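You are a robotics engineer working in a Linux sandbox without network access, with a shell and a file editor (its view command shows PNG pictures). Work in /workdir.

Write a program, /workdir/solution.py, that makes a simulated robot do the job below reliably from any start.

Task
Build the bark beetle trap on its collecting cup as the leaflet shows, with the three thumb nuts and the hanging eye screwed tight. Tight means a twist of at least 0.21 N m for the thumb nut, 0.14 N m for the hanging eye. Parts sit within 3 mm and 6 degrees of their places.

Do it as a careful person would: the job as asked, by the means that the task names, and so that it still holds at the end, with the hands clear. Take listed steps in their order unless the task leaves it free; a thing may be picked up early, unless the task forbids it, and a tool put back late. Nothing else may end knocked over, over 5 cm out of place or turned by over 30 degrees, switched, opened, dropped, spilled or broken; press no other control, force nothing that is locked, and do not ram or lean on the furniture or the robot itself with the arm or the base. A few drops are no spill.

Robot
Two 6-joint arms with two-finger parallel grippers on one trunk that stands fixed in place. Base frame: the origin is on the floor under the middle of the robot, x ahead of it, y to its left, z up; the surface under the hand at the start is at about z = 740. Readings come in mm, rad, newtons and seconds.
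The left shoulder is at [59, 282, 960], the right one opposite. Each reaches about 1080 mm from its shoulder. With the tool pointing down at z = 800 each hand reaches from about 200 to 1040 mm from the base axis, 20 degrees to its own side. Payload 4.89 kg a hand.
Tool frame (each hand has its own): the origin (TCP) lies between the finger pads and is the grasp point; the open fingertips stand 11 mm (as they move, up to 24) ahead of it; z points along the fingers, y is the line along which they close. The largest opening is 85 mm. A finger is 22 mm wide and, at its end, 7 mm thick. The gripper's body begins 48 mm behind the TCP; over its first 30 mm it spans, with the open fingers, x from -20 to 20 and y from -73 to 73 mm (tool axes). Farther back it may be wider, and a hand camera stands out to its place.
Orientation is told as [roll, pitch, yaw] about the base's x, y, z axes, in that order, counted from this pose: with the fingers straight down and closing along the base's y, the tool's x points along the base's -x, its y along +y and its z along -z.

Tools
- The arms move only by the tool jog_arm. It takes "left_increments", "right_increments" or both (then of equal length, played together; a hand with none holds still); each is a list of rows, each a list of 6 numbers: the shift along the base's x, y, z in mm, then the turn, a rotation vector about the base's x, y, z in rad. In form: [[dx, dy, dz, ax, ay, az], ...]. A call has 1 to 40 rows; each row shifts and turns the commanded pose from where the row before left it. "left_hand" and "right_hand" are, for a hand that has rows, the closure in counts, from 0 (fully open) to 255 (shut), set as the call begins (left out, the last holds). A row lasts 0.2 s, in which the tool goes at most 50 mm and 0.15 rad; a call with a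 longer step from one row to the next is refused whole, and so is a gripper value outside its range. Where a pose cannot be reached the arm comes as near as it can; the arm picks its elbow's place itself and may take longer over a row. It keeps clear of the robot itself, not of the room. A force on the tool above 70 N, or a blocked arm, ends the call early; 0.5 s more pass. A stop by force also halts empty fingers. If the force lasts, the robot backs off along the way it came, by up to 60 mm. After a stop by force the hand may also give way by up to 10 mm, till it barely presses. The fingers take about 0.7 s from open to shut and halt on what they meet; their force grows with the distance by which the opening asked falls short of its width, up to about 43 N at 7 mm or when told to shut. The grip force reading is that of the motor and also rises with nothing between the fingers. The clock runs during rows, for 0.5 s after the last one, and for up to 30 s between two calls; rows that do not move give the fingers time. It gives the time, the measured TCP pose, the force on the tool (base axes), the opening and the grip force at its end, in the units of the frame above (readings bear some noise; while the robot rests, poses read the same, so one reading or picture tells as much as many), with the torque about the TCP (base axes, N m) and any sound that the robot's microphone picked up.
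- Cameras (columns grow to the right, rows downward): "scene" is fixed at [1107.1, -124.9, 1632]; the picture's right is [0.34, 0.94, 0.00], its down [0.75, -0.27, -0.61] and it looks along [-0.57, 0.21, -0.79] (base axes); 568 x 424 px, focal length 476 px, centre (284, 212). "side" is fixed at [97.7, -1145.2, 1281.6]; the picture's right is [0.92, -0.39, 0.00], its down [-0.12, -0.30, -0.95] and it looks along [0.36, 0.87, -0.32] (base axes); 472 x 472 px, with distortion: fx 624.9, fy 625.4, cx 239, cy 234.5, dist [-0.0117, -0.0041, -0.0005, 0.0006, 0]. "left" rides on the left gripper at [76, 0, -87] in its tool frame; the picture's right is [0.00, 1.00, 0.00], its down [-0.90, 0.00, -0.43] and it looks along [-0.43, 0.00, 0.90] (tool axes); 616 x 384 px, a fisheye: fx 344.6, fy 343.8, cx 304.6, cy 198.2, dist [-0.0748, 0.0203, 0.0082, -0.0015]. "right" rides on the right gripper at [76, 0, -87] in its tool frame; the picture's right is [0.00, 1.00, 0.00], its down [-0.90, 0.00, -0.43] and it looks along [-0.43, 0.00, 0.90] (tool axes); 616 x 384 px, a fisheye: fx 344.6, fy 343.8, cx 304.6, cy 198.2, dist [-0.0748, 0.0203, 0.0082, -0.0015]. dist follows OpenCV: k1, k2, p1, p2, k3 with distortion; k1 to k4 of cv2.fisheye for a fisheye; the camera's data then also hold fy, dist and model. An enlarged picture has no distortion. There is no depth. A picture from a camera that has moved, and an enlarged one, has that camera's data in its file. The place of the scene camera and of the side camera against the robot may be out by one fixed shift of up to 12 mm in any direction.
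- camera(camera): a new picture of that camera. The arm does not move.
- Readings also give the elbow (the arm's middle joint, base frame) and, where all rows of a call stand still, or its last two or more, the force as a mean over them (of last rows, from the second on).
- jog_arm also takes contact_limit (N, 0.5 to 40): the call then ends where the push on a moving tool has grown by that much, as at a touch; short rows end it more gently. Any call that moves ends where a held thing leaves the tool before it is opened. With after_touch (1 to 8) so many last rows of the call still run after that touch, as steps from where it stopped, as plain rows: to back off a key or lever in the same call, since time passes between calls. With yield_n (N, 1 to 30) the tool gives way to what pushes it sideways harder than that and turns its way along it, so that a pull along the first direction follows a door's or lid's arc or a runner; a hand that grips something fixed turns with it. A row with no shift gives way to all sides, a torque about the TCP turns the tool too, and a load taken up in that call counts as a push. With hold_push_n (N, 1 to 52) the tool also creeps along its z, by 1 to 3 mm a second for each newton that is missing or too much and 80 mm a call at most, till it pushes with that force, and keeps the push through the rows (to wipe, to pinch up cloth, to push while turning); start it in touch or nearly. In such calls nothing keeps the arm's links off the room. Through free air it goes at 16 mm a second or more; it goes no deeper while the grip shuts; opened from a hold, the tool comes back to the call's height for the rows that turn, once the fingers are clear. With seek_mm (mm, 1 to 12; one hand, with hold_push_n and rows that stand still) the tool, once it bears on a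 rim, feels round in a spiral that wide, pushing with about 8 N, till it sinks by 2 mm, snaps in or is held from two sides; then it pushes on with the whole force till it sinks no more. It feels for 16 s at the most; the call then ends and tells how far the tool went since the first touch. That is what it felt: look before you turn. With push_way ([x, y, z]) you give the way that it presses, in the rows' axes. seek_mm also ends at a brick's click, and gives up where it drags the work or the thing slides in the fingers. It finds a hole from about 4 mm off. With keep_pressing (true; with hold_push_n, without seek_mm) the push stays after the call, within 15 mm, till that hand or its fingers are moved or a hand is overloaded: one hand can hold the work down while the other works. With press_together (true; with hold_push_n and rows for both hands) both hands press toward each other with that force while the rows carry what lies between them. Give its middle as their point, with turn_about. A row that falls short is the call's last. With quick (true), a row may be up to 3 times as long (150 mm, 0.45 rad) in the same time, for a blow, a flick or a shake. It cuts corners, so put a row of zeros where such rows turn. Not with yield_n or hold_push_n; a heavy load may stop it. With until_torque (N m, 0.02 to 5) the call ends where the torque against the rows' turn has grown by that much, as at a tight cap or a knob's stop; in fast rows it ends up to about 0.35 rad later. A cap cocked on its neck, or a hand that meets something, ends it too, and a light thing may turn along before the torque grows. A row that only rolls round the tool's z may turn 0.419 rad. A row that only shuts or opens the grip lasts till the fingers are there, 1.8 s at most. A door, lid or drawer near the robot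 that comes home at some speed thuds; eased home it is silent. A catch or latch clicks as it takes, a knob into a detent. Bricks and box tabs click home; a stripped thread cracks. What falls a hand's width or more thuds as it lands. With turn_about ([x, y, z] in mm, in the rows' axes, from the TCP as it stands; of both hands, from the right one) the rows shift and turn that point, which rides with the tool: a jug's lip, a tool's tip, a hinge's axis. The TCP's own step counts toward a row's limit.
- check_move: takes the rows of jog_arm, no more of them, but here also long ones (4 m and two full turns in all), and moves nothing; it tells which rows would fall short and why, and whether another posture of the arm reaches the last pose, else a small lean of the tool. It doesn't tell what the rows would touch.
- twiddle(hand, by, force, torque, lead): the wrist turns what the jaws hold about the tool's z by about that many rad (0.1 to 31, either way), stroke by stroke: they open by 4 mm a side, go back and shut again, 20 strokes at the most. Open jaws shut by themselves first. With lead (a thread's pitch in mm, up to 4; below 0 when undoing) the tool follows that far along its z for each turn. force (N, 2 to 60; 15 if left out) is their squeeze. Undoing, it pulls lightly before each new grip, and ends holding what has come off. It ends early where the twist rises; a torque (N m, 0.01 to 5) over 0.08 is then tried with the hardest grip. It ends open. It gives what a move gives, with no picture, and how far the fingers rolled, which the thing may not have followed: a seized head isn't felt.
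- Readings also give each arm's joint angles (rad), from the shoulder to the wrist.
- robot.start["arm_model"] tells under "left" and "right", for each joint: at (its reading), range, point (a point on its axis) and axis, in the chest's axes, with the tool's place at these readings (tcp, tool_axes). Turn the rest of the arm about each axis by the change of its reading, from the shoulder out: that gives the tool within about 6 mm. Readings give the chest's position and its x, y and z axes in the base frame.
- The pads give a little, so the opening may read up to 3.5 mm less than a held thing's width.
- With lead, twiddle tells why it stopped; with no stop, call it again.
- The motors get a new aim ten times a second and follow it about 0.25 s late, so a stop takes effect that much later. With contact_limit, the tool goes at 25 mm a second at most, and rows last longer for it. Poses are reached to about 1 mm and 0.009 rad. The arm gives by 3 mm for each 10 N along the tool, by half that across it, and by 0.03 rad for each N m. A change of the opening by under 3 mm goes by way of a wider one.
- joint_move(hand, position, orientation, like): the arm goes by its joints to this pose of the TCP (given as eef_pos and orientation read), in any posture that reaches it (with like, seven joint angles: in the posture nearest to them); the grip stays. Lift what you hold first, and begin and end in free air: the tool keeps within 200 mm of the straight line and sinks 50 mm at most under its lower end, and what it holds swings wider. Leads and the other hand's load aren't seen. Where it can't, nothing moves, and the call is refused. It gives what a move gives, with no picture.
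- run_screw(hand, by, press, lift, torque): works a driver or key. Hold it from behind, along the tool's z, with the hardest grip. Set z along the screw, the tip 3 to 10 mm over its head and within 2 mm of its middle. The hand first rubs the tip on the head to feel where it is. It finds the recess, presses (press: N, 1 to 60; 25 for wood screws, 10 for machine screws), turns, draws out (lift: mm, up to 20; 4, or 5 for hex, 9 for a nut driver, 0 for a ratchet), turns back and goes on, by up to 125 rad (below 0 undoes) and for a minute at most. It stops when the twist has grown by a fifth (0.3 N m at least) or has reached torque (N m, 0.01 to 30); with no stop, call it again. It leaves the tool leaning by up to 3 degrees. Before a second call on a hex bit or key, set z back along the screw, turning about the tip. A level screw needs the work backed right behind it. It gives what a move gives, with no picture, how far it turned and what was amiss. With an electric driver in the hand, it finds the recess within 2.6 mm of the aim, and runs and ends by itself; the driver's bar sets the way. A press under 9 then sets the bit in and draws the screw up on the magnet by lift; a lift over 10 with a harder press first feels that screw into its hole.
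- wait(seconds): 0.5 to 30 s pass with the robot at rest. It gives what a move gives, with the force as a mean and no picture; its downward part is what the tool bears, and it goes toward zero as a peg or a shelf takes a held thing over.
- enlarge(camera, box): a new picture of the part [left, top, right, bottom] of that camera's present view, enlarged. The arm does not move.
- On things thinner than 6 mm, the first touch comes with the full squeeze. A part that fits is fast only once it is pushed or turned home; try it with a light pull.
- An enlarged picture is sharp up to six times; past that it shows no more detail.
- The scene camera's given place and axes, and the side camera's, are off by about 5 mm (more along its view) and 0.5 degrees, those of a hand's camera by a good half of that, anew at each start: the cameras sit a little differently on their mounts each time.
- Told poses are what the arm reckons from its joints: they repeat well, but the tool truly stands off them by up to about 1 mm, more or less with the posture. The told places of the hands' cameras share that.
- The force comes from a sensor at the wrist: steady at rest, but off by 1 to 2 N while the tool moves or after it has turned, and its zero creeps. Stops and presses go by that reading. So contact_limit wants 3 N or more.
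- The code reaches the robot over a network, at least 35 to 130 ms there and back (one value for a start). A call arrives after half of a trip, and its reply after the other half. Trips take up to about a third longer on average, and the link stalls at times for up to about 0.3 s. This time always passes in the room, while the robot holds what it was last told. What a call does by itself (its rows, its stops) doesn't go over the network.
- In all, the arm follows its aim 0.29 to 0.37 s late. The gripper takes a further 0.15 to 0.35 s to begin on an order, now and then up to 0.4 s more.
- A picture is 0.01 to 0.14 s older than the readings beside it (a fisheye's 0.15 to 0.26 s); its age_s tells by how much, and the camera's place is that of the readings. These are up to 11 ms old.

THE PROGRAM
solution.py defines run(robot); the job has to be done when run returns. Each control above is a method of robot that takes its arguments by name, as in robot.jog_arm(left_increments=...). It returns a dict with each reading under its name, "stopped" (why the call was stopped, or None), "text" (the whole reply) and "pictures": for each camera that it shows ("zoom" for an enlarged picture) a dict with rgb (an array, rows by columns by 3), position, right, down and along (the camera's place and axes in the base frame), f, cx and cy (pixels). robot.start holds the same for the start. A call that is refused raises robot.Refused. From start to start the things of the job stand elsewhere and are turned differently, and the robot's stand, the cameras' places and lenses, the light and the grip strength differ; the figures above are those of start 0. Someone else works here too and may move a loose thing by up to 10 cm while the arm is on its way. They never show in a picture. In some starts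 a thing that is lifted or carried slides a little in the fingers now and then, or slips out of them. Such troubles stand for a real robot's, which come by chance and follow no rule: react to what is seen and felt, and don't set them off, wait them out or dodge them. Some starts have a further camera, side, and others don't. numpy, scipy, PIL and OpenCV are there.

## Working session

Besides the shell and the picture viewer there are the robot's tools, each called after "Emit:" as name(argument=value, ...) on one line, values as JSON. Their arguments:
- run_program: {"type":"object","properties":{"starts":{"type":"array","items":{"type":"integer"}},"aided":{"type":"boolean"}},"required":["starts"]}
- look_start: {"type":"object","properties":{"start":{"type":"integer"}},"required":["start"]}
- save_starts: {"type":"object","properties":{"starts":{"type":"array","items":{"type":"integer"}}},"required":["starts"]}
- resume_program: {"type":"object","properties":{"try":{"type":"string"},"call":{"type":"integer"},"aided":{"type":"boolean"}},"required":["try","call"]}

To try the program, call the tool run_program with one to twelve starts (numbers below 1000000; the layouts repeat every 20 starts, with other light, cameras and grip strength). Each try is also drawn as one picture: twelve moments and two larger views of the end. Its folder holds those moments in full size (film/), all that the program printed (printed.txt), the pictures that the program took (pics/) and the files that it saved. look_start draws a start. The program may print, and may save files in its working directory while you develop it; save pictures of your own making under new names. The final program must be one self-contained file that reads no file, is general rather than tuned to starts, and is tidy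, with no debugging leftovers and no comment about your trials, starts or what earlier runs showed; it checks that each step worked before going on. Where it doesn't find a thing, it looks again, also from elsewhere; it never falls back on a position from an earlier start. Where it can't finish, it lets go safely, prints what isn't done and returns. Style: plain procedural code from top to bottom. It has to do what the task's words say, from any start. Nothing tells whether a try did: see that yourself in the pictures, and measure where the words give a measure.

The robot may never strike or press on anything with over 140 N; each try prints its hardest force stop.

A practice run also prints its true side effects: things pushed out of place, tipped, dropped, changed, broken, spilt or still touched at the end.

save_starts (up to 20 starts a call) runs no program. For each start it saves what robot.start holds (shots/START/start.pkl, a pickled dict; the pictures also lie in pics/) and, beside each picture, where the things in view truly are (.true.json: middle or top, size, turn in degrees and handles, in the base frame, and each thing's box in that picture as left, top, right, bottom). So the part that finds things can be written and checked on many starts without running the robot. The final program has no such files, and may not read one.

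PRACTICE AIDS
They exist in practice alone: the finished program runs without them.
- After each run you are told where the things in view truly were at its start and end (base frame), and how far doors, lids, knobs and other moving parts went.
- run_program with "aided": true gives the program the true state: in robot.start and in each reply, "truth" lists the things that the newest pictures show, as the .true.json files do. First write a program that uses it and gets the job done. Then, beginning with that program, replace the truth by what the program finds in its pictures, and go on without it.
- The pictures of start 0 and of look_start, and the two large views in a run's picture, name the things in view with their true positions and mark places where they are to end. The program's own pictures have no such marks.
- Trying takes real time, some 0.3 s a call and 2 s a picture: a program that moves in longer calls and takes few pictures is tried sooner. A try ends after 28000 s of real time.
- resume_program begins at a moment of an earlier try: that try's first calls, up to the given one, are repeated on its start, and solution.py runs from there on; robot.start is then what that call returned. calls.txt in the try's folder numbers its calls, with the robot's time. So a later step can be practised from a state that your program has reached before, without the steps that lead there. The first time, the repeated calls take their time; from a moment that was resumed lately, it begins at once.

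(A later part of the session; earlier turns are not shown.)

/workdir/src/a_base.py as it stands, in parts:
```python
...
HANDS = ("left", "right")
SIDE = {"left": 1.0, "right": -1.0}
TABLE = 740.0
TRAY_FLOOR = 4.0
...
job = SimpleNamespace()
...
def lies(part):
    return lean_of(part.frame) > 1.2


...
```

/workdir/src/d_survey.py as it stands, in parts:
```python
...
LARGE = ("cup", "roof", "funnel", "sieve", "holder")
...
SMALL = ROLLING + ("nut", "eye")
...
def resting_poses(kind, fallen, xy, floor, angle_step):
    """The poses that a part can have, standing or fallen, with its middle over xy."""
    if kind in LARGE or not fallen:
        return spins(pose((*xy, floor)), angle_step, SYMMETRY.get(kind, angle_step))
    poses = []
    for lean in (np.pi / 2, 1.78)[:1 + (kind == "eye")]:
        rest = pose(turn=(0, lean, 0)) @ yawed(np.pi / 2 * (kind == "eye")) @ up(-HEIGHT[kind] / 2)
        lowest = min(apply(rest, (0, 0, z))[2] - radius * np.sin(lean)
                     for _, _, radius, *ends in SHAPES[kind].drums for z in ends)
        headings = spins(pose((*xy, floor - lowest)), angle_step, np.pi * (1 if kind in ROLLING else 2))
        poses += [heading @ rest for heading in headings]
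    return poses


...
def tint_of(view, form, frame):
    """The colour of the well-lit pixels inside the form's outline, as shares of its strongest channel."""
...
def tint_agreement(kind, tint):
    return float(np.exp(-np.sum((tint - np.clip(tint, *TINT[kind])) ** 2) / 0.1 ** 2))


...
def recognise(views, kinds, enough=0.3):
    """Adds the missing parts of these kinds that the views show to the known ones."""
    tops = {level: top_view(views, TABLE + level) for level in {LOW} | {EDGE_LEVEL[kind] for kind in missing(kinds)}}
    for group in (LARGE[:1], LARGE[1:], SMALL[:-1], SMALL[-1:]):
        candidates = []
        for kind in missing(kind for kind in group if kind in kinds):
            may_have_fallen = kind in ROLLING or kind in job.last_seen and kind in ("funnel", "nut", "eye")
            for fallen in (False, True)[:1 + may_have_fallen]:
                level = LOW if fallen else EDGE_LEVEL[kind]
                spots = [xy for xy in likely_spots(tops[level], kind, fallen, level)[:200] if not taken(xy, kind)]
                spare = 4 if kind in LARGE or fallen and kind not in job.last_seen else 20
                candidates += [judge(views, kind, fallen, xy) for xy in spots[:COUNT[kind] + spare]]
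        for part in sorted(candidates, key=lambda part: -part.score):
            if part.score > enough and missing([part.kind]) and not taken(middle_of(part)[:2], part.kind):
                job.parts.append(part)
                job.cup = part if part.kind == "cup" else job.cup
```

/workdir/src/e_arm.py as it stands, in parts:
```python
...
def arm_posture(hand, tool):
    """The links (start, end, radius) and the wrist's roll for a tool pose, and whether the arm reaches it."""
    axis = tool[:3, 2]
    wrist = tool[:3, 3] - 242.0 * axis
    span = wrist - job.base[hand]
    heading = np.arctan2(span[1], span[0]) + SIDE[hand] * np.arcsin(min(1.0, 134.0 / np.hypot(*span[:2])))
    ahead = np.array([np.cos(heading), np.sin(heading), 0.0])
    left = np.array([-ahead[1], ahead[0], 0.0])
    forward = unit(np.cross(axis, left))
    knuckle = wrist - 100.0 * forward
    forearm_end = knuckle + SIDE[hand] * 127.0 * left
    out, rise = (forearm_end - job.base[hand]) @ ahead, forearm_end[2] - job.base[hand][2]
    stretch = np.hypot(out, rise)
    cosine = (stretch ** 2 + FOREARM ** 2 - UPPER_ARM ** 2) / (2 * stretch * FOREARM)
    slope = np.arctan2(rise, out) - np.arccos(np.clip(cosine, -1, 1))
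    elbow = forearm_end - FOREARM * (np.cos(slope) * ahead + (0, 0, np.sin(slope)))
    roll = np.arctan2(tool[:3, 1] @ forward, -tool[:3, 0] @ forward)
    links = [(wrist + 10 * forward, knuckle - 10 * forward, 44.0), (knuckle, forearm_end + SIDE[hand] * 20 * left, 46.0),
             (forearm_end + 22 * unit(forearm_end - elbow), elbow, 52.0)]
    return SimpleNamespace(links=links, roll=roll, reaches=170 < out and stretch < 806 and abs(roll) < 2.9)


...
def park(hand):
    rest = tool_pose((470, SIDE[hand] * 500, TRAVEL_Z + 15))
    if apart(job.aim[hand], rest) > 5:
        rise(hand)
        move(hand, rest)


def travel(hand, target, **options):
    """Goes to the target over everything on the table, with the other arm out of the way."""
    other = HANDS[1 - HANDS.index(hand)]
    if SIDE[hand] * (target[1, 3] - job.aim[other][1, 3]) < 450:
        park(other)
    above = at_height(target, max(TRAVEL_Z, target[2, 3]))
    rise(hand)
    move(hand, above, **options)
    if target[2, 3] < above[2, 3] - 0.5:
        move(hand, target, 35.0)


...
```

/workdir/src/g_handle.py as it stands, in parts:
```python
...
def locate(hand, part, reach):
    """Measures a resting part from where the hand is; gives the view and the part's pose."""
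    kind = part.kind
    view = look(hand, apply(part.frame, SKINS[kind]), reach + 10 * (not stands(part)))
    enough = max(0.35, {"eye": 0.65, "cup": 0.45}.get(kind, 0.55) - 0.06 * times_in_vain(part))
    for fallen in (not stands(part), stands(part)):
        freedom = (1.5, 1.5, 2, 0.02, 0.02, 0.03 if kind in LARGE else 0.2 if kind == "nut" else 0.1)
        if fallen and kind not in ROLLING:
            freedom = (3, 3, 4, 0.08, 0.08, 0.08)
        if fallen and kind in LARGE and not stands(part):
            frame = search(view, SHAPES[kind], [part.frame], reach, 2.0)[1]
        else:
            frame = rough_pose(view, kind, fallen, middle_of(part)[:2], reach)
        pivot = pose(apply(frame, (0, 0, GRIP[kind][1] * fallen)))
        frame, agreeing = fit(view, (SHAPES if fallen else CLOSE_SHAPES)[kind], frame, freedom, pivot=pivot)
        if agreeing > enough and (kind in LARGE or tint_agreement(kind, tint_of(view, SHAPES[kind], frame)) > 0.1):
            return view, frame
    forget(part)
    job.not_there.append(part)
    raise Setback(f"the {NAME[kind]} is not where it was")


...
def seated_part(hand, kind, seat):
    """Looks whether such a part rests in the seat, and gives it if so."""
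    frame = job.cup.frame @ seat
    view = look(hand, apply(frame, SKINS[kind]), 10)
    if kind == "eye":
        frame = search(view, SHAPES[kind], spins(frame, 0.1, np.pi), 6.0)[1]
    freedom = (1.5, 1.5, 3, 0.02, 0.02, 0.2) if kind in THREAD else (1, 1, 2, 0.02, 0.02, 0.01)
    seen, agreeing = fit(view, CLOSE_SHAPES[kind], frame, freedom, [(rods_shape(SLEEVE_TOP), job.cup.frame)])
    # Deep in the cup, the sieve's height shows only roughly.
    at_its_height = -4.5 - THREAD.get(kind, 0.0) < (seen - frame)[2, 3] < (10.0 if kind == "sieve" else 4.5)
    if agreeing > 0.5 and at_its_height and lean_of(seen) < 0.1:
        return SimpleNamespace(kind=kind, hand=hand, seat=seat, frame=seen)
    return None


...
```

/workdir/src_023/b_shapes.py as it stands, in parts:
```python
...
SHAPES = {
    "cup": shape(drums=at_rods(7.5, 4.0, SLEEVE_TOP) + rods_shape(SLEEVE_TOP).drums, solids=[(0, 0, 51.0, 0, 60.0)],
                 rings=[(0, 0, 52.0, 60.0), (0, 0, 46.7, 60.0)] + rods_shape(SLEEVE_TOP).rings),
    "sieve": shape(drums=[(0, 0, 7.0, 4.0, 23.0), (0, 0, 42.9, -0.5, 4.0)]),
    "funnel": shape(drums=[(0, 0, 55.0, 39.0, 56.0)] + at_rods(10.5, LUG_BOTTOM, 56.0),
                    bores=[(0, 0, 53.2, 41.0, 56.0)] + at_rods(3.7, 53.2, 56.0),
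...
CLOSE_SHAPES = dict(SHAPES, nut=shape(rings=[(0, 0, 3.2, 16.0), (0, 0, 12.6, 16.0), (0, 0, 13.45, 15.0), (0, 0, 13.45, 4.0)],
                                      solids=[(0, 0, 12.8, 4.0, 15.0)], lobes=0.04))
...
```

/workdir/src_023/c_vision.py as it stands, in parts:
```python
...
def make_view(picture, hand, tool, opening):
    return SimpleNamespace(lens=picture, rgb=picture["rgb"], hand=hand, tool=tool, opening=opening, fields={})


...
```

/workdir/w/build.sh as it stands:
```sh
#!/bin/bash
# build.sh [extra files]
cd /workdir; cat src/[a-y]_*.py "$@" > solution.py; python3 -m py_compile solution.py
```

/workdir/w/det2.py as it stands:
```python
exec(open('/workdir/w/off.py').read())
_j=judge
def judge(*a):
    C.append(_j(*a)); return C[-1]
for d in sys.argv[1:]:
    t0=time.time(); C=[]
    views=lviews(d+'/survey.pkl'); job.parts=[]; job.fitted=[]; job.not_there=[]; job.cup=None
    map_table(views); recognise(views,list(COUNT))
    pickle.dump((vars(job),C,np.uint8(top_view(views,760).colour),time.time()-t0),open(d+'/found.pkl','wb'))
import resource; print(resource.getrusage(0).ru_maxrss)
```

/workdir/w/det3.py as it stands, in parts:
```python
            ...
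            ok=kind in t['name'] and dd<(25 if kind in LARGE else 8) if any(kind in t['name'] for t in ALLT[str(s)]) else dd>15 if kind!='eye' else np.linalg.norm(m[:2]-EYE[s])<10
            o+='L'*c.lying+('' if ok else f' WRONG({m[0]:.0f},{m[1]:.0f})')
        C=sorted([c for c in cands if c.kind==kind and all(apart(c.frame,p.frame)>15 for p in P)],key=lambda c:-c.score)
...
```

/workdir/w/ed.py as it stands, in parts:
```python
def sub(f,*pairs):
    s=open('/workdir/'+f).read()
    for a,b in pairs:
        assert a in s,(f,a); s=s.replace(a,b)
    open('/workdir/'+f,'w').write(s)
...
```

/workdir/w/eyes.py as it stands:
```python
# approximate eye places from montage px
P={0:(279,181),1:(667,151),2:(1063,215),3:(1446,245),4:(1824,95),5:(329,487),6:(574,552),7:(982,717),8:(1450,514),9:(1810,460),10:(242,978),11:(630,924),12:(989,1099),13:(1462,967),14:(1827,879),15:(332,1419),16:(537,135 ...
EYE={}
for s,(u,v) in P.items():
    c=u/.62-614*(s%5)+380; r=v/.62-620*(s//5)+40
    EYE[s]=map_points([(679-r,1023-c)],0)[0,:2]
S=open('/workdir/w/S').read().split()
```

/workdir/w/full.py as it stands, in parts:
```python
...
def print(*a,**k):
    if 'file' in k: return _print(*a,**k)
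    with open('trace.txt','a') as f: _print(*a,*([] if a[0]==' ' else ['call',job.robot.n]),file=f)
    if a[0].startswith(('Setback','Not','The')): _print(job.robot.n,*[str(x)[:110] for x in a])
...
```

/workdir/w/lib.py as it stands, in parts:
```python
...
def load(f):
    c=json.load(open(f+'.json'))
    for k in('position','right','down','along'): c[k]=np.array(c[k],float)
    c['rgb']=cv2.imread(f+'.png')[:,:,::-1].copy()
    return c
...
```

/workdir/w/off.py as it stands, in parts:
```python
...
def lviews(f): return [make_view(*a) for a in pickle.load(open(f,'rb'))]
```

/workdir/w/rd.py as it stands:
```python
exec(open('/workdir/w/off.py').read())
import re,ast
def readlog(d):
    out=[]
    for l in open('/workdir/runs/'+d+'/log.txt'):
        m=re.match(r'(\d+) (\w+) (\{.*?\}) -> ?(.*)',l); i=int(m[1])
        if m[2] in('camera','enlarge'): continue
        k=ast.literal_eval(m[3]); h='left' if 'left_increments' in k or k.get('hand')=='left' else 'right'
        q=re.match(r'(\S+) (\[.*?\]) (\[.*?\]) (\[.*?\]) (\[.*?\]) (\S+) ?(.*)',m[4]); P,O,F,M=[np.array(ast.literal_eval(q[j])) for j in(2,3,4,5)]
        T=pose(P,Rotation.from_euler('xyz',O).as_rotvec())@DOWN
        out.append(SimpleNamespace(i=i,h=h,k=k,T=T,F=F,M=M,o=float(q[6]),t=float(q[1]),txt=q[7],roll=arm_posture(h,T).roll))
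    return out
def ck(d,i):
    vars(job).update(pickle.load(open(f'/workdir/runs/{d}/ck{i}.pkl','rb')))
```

View /workdir/w/a.png

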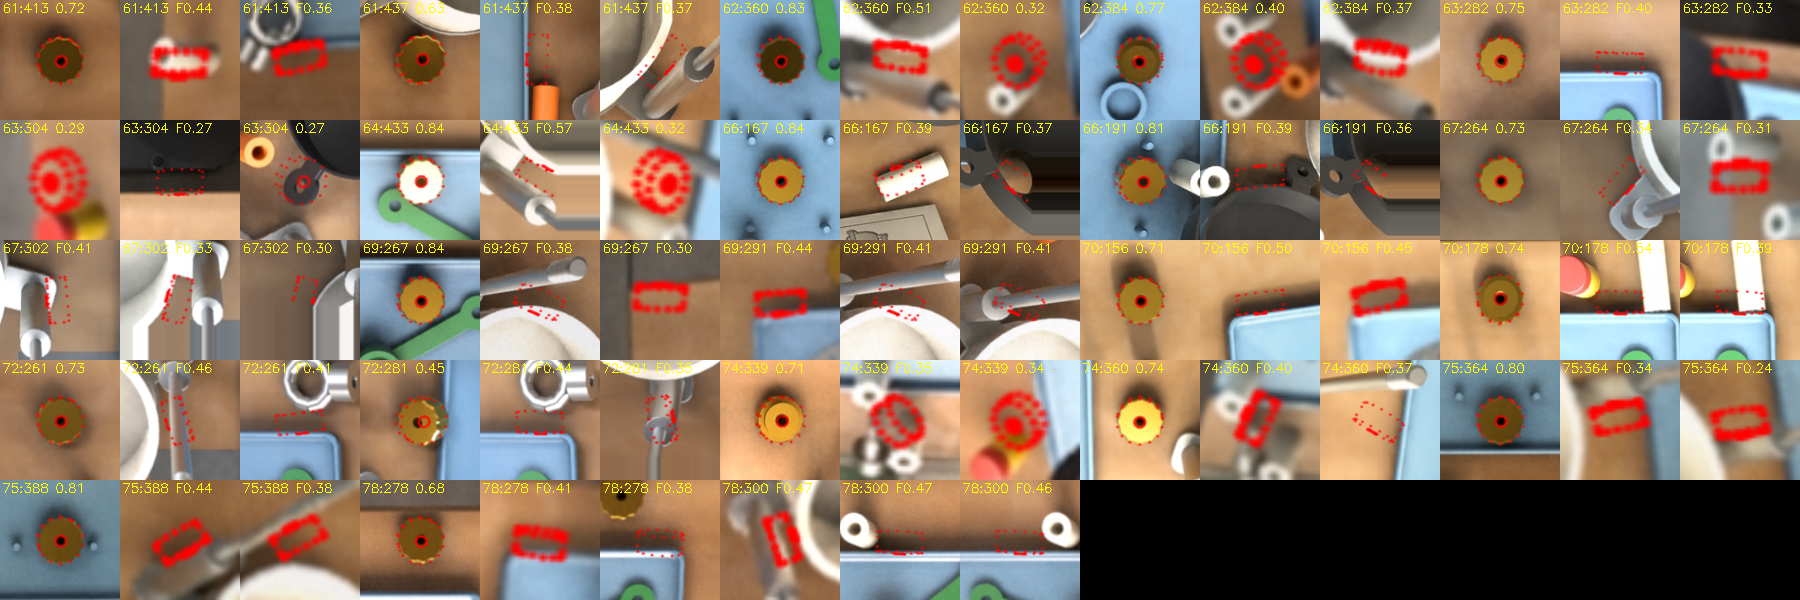

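```bash
cd /workdir; python3 w/l.py 023_start64 434 436 | cut -c1-250;  python3 w/l.py 023_start63 353 358 | cut -c1-250; python3 w/l.py 023_start75 391 396 | cut -c1-200; cat > w/t5.py <<'E'
exec(open('/workdir/w/rd.py').read())
import collections
R=collections.defaultdict(list)
for f in sorted(glob.glob('/workdir/runs/02[23]_*/fit*locate.pkl')):
    a,form,frame,freedom,screens,pivot,job.mount,r=pickle.load(open(f,'rb'))
    k=next((k for k in SMALL if (form.lobes>0 if k=='nut' else bool(form.hoop) if k=='eye' else form.drums==SHAPES[k].drums)),None)
    if k and r[1]>.62:
        t=tint_of(make_view(*a),SHAPES[k],r[0]); R[k].append((round(tint_agreement(k,t),2),f[14:32],round(r[1],2),t.round(2).tolist()))
for k in R: print(k,len(R[k]),*sorted(R[k])[:4],sep='\n   ')
E
python3 w/t5.py
```

```text
434 R 6x[-87 -39 0|-0.00] o85 > 614.7 -188.1 1082.9 | .01 .00 .00 F 4 -1 -1 M .08 .56 .00 o 85.2  
435 R 10x[0 0 -235|0.00]  > 614.5 -188.4 847.8 | .01 .00 .00 F 4 -1 -1 M .09 .54 .01 o 85.2  
436 pic locate .60 [ .57 -.21 -2.02 -13.59 34.72 -202.6 ] | locate .47 [ 2.99 .08 -5.15 -54.35 10.56 57.24] | ## sSetback: the thumb nut is not where it was call 436
353 pic 
354 pic ## found nut~1.57(352,216)0.42 call 354
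355 R 25x[-136 714 -15|0.17] o85 > 337.3 201.5 1084.5 | -.01 -.76 .09 F 1 1 -2 M -.18 -.10 -.12 o 85.3 right hand out of reach, approached as far as the arm can: row 23 (row 23: the arm would meet the other arm; short by 6.0 mm and 0.0 rad) 
356 R 2x[-2 12 -0|0.01] o85 > 337.5 201.1 1084.5 | -.01 -.76 .09 F 0 1 -2 M -.17 -.18 -.11 o 85.3 right hand out of reach, approached as far as the arm can: row 1 (row 1: the arm would meet the other arm; short by 12.0 mm and 0.017 rad) 
357 R 2x[-4 13 0|0.01] o85 > 337.5 201.1 1084.5 | -.01 -.76 .09 F 0 1 -2 M -.18 -.11 -.11 o 85.3 right hand out of reach, approached as far as the arm can: row 1 (row 1: the arm would meet the other arm; short by 13.0 mm and 0.017 rad) ## sSetback: t
358 R 2x[-4 13 0|0.01] o85 > 337.5 201.1 1084.5 | -.01 -.76 .09 F 0 1 -2 M -.15 -.12 -.09 o 85.3 right hand out of reach, approached as far as the arm can: row 1 (row 1: the arm would meet the other arm; short by 14.0 mm and 0.017 rad) 
391 pic locate .97 [ .81 -.49 -1.03 -.96 -4.34 -87.18]
392 R 2x[-0 0 0|0.09] o40 > 636.0 -159.1 850.3 | -.00 .01 .26 F 0 1 -1 M -.20 .03 -.02 o 40.4  
393 R 3x[0 -1 -59|0.00]  > 635.7 -159.9 790.9 | -.00 .01 .26 F 0 0 -1 M -.08 .08 -.02 o 40.4  
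394 R 8x[0 -0 -16|0.00]  co5.0 > 636.2 -159.8 778.2 | -.00 .01 .26 F -1 1 1 M -.09 -.11 .02 o 40.4 row 7 : the force on the tool changed by as much as was asked; the commanded pose now lies on the row
395 R 2x[-1 1 1|-0.00]  > 635.9 -158.9 779.3 | -.00 .01 .26 F -1 1 0 M -.06 -.10 .01 o 40.4  ## sSetback: the hand met something beside the thumb nut call 395
396 R 12x[0 0 305|0.00]  > 635.1 -159.2 1084.6 | -.00 .01 .26 F -1 0 -1 M -.04 -.18 -.02 o 40.4  
short
   51
   (0.87, '022_start45/fit174', np.float64(0.94), [0.76, 0.92, 1.0])
   (0.98, '022_start49/fit227', np.float64(0.94), [1.0, 0.82, 0.65])
   (1.0, '022_start40/fit095', np.float64(0.95), [1.0, 0.87, 0.76])
   (1.0, '022_start40/fit114', np.float64(0.99), [1.0, 0.88, 0.71])
vial
   7
   (1.0, '022_start40/fit272', np.float64(0.9), [1.0, 0.43, 0.39])
   (1.0, '022_start41/fit276', np.float64(0.93), [1.0, 0.26, 0.2])
   (1.0, '022_start45/fit272', np.float64(0.94), [1.0, 0.41, 0.4])
   (1.0, '022_start49/fit287', np.float64(0.92), [1.0, 0.26, 0.19])
long
   21
   (1.0, '022_start40/fit292', np.float64(0.99), [1.0, 0.54, 0.3])
   (1.0, '022_start40/fit312', np.float64(0.98), [1.0, 0.55, 0.4])
   (1.0, '022_start40/fit331', np.float64(0.98), [1.0, 0.56, 0.4])
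   (1.0, '022_start41/fit295', np.float64(0.99), [1.0, 0.54, 0.27])
nut
   51
   (0.0, '023_start64/fit451', np.float64(0.64), [1.0, 1.0, 1.0])
   (0.81, '023_start74/fit342', np.float64(0.68), [1.0, 0.57, 0.12])
   (0.91, '022_start40/fit372', np.float64(0.98), [1.0, 1.0, 0.78])
   (0.94, '023_start69/fit270', np.float64(0.97), [1.0, 0.99, 0.77])
eye
   24
   (1.0, '022_start40/fit772', np.float64(0.75), [1.0, 0.99, 0.94])
   (1.0, '023_start61/fit244', np.float64(0.95), [1.0, 0.95, 0.88])
   (1.0, '023_start61/fit267', np.float64(0.95), [1.0, 0.95, 0.87])
   (1.0, '023_start62/fit257', np.float64(0.92), [1.0, 0.9, 0.83])
```

```bash
cd /workdir; python3 - <<'E'
exec(open('/workdir/w/ed.py').read())
sub('src/d_survey.py',('kind in ("funnel", "nut", "eye")','kind in ("funnel", "eye")'))
sub('src/g_handle.py',('''        if agreeing > enough and (kind in LARGE or tint_agreement(kind, tint_of(view, SHAPES[kind], frame)) > 0.1):
''','''        its_colour = kind in (*LARGE, "nut") or tint_agreement(kind, tint_of(view, SHAPES[kind], frame)) > 0.1
        if agreeing > enough and its_colour:
'''),('(SHAPES if fallen else CLOSE_SHAPES)[kind]','CLOSE_SHAPES[kind]'))
sub('src/d_survey.py',('    if kind in LARGE or not fallen:','    if kind in (*LARGE, "nut") or not fallen:'))
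sub('src/e_arm.py',('''    return SimpleNamespace(links=links, roll=roll, reaches=170 < out and stretch < 806 and abs(roll) < 2.9)
''','''    crowds = np.hypot(*(wrist - job.base[OTHER[hand]])[:2]) < 330
    return SimpleNamespace(links=links, roll=roll, reaches=170 < out and stretch < 806 and abs(roll) < 2.9 and not crowds)
'''),('''    other = HANDS[1 - HANDS.index(hand)]
    if SIDE[hand] * (target[1, 3] - job.aim[other][1, 3]) < 450:
        park(other)
''','''    if SIDE[hand] * (target[1, 3] - job.aim[OTHER[hand]][1, 3]) < 450:
        park(OTHER[hand])
'''))
sub('src/a_base.py',('''TABLE = 740.0''','''OTHER = {"left": "right", "right": "left"}
TABLE = 740.0'''))
sub('w/det3.py',("'L'*c.lying","'L'*lies(c)"))
sub('w/det2.py',("views=lviews(d+'/survey.pkl'); ","views=lviews((glob.glob(d+'/survey.pkl')+sorted(glob.glob(d+'/views*.pkl')))[0]); job.last_seen={}; "))
E
ls runs/*/survey.pkl | wc -l; ls runs/02[23]*/views037.pkl | wc -l; cat w/plan.py w/stress.py; (timeout 570 python3 w/plan.py 0 1 2 3 4 5 6 7 8 9 > /tmp/p1.txt 2>&1 &  timeout 570 python3 w/plan.py 10 11 12 13 14 15 16 17 18 19 > /tmp/p2.txt 2>&1; wait); cat /tmp/p1.txt /tmp/p2.txt | cut -c1-250
```

```text
20
10
exec(open('/workdir/w/off.py').read()); exec(open('/workdir/w/eyes.py').read())
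O=[]
def grasp(plan):
    p=plan.part; c,tool,_=best_pickup(plan.hand,p,plan.grip,near_obstacles(p.frame,p)); p.hand=plan.hand; p.hold=inverse(plan.grip); forget(p); job.held=p
    t=lean_of(plan.grip@DOWN)
    O.append(p.kind[:2]+('L' if plan.hand=='left' else '')+(f'~{t:.2f}' if t>.01 else '')+(f'[{c:.1f}]' if c>1.2 else ''))
def set_down(place):
    p=job.held; p.frame=place; job.parts.append(p); job.held=None; O[-1]+='>(%.0f,%.0f)'%tuple(place[:2,3])
def put(seat):
    p=job.held; c,f,h=delivery_of_held(job.cup.frame@seat); p.seat=inverse(job.cup.frame)@f; p.frame=f; job.held=None
    O[-1]+=(f'^{h}' if h else '')+(f'({c-.02*h:.1f})' if c-.02*h>1.2 else ''); return p
def find_trap(h): pass
def look_for(k): pass
def screw_down(p,s): pass
def bring_cup_near():
    place,way=handy_cup_place()
    if apart(place,job.cup.frame)>5:
        for p in way: shift_aside(p,place@up(ROD_TOP+20))
        pl=plan_transfer(job.cup,place,[0.0])
        if pl.cost==np.inf: O.append('NOCUP'); return
        grasp(pl); O[-1]+='(%.0f,%.0f)'%tuple(job.cup.frame[:2,3]); set_down(place)
_print=print
def print(*a,**k):
    if not str(a[0]).startswith('Fitted'): _print(*a,**k)
def loadj(s):
    J,C,im,dt=pickle.load(open(S[s]+'/found.pkl','rb')); vars(job).update(J); O.clear(); job.last_seen={}
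    job.aim={h:tool_pose((470,SIDE[h]*500,1100)) for h in HANDS}
for s in map(int,sys.argv[1:]):
    loadj(s); t0=time.time()
    try:
        for kind,seat in leaflet_steps(): install(kind,seat)
    except Setback as e: O.append('FAIL '+str(e))
    print(s,f'{time.time()-t0:.0f}s',' '.join(O).replace('0.','.'),flush=True)
import sys; A=sys.argv[1:]; sys.argv[1:]=[]
exec(open('/workdir/w/plan.py').read())
for seed in map(int,A):
  for s in range(20):
    loadj(s); R=np.random.default_rng(seed*100+s)
    for p in job.parts: p.frame=stepped(p.frame,np.r_[R.normal(0,1.5,2),0,0,0,R.normal(0,.08 if p.kind=='eye' else .02)])
    job.fixtures=job.fixtures.copy(); job.fixtures[-18*31:,0]+=R.normal(0,5); job.fixtures[:-18*31,:2]+=R.normal(0,2,2)
    try:
        for kind,seat in leaflet_steps(): install(kind,seat)
    except Setback as e: O.append('FAIL '+str(e))
    import re
    print(seed,s,*[o for o in O if 'FAIL' in o or 'NOCUP' in o or re.search(r'[\[(][3-9]\.',o)],flush=True)
0 15s si^16 fuL(1.4) sh~.15^76 sh^76 sh^76 fuL^24 sh^32 sh^32 sh^32 fuL ho vi loL[1.9] lo lo roL nu nu nu ey
1 15s si^16 fuL(1.4) shL^76 sh^76 sh^76 fuL^24 sh^32 sh^32 sh^32 fuL ho vi~.15 lo lo lo roL nu nu nuL~.30>(540,160) nuL ey[1.8]
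2 9s sh>(740,-200) cuL[1.6](751,58)>(661,48) si^16 fuL(1.4) shL~.15^76 sh^76 sh^76 fuL^24 sh^32 sh^32 sh^32 fuL ho vi lo~.30 lo~.15 lo roL nu nu nu[4.0] ey
3 13s si^20 fuL(1.4) sh^76 sh^76 sh^76 fuL^24 sh^32 sh^32 sh^32 fuL ho vi loL~.15[1.4] lo lo nu~.15>(370,30) roL nuL nu nu ey
4 10s shL>(570,140) sh>(810,-110) cuL[1.7](792,50)>(692,30) si^28 fuL(1.4) shL^76 sh^76 sh^76 fuL^24 shL~.45 sh^32 sh^32 fuL ho vi lo~.45 lo~.15 lo roL nu nu nu ey
5 13s si^28 fuL(1.4) shL~.15^76 shL^76 sh^76 fuL^24 sh^32 sh^32 sh~1.00 fuL ho vi loL~.30 lo lo roL nu nu~.30[1.5]>(520,80) nuL nuL~.30>(520,-10) nu ey
6 10s si^16 fuL(1.4) sh^76 sh^76 sh^76 fuL^24 sh^32 sh^32 sh^32 fuL ho viL lo lo lo roL nu nu[1.3] nu ey
7 11s si^28 fuL(1.4) shL~.15^76 sh^76 sh^76 fuL^24 sh^32 sh^32 sh^32 fuL ho vi lo loL lo roL nu nu nu ey
8 10s si^28 fuL(1.4) shL^76 shL^76 sh^76 fuL^24 sh^32 sh^32 sh^32 fuL ho vi lo~.15[2.3] lo lo roL nu nu[1.4] nu ey
9 12s cu[1.6](717,66)>(697,26) si^28 fuL(1.4) sh^76 shL~.15^76 sh~.30^76 fuL^24 sh~.30[1.5]^32 sh^32 sh^32 fuL ho vi loL~.15 loL~.30 lo roL nu nu nu ey[5.0]
10 14s si^16 fuL(1.4) shL^76 sh~.15^76 sh^76 fuL^24 sh^32 sh^32 sh^32 fuL ho vi lo lo lo roL nu nu nu ey
11 11s si^16 fuL(1.4) sh^76 sh^76 sh^76 fuL^24 sh^32 sh^32 sh^32 fuL ho vi loL~.30 loL lo roL nu nu nu ey
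12 11s si^16 fuL(1.4) sh^76 sh^76 sh^76 fuL^24 sh^32 sh^32 sh^32 fuL ho vi loL[1.4] lo lo roL nuL nu nu ey
13 14s si^16 fuL(1.4) sh^76 sh~.15^76 sh^76 fuL^24 sh^32 sh^32 sh^32 fuL ho vi lo~.15 lo lo roL nu nu nu ey
14 12s cuL[1.6](649,71)>(639,71) si^16 fuL(1.4) sh^76 sh~.15^76 sh^76 fuL^24 shL~.30^32 sh^32 sh^32 fuL ho vi lo~.15 loL~.15 lo roL nu nu nu ey
15 13s si^24 fuL(1.4) shL^76 sh^76 sh^76 fuL^24 sh^32 sh^32 sh^32 fuL ho vi lo loL lo roL nu nu nu ey
16 12s si^16 fuL(1.4) sh^76 sh^76 sh^76 fuL^24 sh^32 sh^32 sh^32 fuL ho vi lo lo lo~.80 roL nu nu nu ey[1.9]
17 9s si^28 fuL(1.4) shL^76 sh^76 shL^76 fuL^24 sh^32 sh^32 sh~1.00 fuL ho vi lo~.15 lo lo roL nu nu nuL~.15[2.3]>(500,230) nuL ey
18 11s cu[1.6](659,54)>(649,44) si^16 fuL(1.4) sh^76 sh^76 shL^76 fuL^24 sh^32 sh^32 sh^32 fuL ho vi lo lo lo roL nu nu nu ey
19 14s si^16 fuL(1.4) sh^76 sh^76 sh^76 fuL^24 sh^32 sh^32 sh^32 fuL ho viL lo lo lo roL nu nu nu ey
```

```bash
cd /workdir; D=($(ls runs/*/survey.pkl | xargs -n1 dirname) $(ls -d runs/023_*)); (OMP_NUM_THREADS=1 python3 w/det2.py ${D[@]:0:16} & OMP_NUM_THREADS=1 python3 w/det2.py ${D[@]:16}; wait); python3 w/det3.py .4 ${D[@]} | cut -c1-200
```

```text
305884
320932
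12 23s cup .58 roo .74 fun .67 sie .74 hol .76 sho .84/.31 lon .85 via .84/.65 nut .69/.34 eye .62/.43
14 24s cup .52 roo .66 fun .64 sie .70 hol .73 sho .67/.33 lon .68/.35 via .78/.44 nut .67/.35 eye .60/.30
15 27s cup .57 roo .62 fun .62 sie .74 hol .75 sho .87 lon .82/.35 via .84/.46 nut .68/.40 eye .54/.35
16 27s cup .43 roo .63 fun .57 sie .69 hol .72 sho .64/.33 lon .63L/.32 via .80/.41 nut .61/.35 eye .56/.39
17 22s cup .58 roo .66 fun .64 sie .72 hol .77 sho .62L lon .77/.41 via .85/.62 nut .59/.32 eye .64/.40
6 23s cup .59 roo .65 fun .66 sie .70 hol .71 sho .74 lon .81 via .70/.52 nut .69/.34 eye .65/.36
0 25s cup .51 roo .65 fun .61 sie .72 hol .78 sho .81/.32 lon .87 via .90/.58 nut .69/.34 eye .53
2 27s cup .51 roo .65 fun .66 sie .70 hol .76 sho .78/.37 lon .78/.35 via .77/.51 nut .68/.39 eye .66
4 26s cup .53 roo .65 fun .62 sie .74 hol .71 sho .55/.44 lon .59 via .81/.48 nut .75/.33 eye .56/.37
1 28s cup .50 roo .71 fun .63 sie .72 hol .70 sho .80/.36 lon .80/.35 via .76/.56 nut .64/.36 eye .64/.47
3 26s cup .58 roo .66 fun .65 sie .62 hol .74 sho .82 lon .69/.30 via .84/.49 nut .59 eye .58/.38
5 24s cup .66 roo .65 fun .61 sie .75 hol .75 sho .63L lon .84 via .86/.44 nut .68/.33 eye .56/.33
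7 25s cup .65 roo .72 fun .53 sie .66 hol .74 sho .63 lon .78/.40 via .81/.58 nut .65/.37 eye .72/.36
8 26s cup .53 roo .67 fun .67 sie .63 hol .58 sho .59/.45 lon .76 via .76/.43 nut .65/.30 eye .57/.31
9 20s cup .58 roo .66/.40 fun .70 sie .76 hol .75 sho .74 lon .80/.34 via .68/.38 nut .68/.36 eye .47/.39
10 19s cup .51 roo .61/.40 fun .47 sie .79 hol .77 sho .58/.38 lon .79/.31 via .70/.50 nut .65/.40 eye .64/.38
11 21s cup .69 roo .72 fun .67 sie .81 hol .72 sho .81 lon .79/.39 via .78/.49 nut .67/.38 eye .49/.42
13 25s cup .63 roo .63 fun .63 sie .86 hol .78 sho .78 lon .87/.33 via .84/.51 nut .71/.36 eye .66/.35
18 25s cup .44 roo .56 fun .53 sie .68 hol .75 sho .80 lon .84/.36 via .85/.49 nut .66/.49 eye .56/.35
19 22s cup .58 roo .68 fun .65 sie .84 hol .75 sho .83/.41 lon .85/.31 via .79/.51 nut .72/.35 eye .58/.38
1 21s cup .50 roo .64 fun .65 sie .75 hol .72 sho .77/.34 lon .77 via .80/.51 nut .58/.34 eye .54/.36
2 19s cup .53 roo .70 fun .64 sie .72 hol .74 sho .77/.42 lon .73/.34 via .73/.44 nut .68/.37 eye .60/.43
3 25s cup .54 roo .74/.34 fun .72 sie .77 hol .78 sho .73/.34 lon .82/.37 via .82/.56 nut .69/.34 eye .60/.40
4 28s cup .60 roo .59 fun .59 sie .78 hol .75 sho .69/.41 lon .84 via .80/.48 nut .73/.37 eye .56/.42
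6 27s cup .57 roo .70 fun .67 sie .73 hol .78 sho .84 lon .85 via .75/.62 nut .70 eye .62/.30
7 27s cup .54 roo .75 fun .53 sie .72 hol .67 sho .87/.35 lon .87/.33 via .80/.63 nut .77/.42 eye .65/.37
9 26s cup .59 roo .66 fun .67 sie .76 hol .75 sho .75 lon .83 via .75/.44 nut .70/.39 eye .50/.33
10 25s cup .53 roo .70/.41 fun .56 sie .77 hol .78 sho .73 lon .75/.36 via .80/.39 nut .64/.35 eye .57/.40
12 24s cup .47 roo .72 fun .63 sie .77 hol .75 sho .84/.36 lon .67 via .84/.62 nut .59/.37 eye .62/.38
14 25s cup .52 roo .61/.33 fun .62 sie .74 hol .73 sho .67/.35 lon .76/.35 via .71/.36 nut .71/.31 eye .56/.33
15 23s cup .53 roo .67 fun .60 sie .67 hol .73 sho .77/.37 lon .77 via .83/.52 nut .62/.43 eye .53/.35
18 19s cup .64 roo .72 fun .68 sie .62 hol .73 sho .83 lon .83/.31 via .85/.55 nut .67/.47 eye .60/.42
```

```bash
cd /workdir; (timeout 500 python3 w/mock.py 2 5 > /tmp/p1.txt 2>&1 &  timeout 500 python3 w/mock.py 16 9 > /tmp/p2.txt 2>&1; wait); tail -n 4 /tmp/p1.txt /tmp/p2.txt | cut -c1-250; bash w/build.sh w/spy.py w/full.py
```

```text
==> /tmp/p1.txt <==
  File "/workdir/w/mock.py", line 32, in locate
    def locate(hand,part,reach): W[0]=pinch(part)[0]; job.robot.p+=1; return None,part.frame
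                                      ^^^^^
NameError: name 'pinch' is not defined

==> /tmp/p2.txt <==
  File "/workdir/w/mock.py", line 32, in locate
    def locate(hand,part,reach): W[0]=pinch(part)[0]; job.robot.p+=1; return None,part.frame
                                      ^^^^^
NameError: name 'pinch' is not defined
```

```bash
cd /workdir; sed -i 's/pinch(part)\[0\]/GRIP[part.kind][0]/g' w/mock.py; (timeout 500 python3 w/mock.py 2 5 > /tmp/p1.txt 2>&1 &  timeout 500 python3 w/mock.py 16 9 > /tmp/p2.txt 2>&1; wait); tail -n 4 /tmp/p1.txt /tmp/p2.txt | cut -c1-250; bash w/build.sh w/spy.py w/full.py
```

```text
==> /tmp/p1.txt <==
The hanging eye is tight at 0.30 N m.
Fitted: hanging eye.
The trap is built.
5 calls 424 pics 123 t 860.2

==> /tmp/p2.txt <==
The hanging eye is tight at 0.30 N m.
Fitted: hanging eye.
The trap is built.
9 calls 404 pics 121 t 817.0
```

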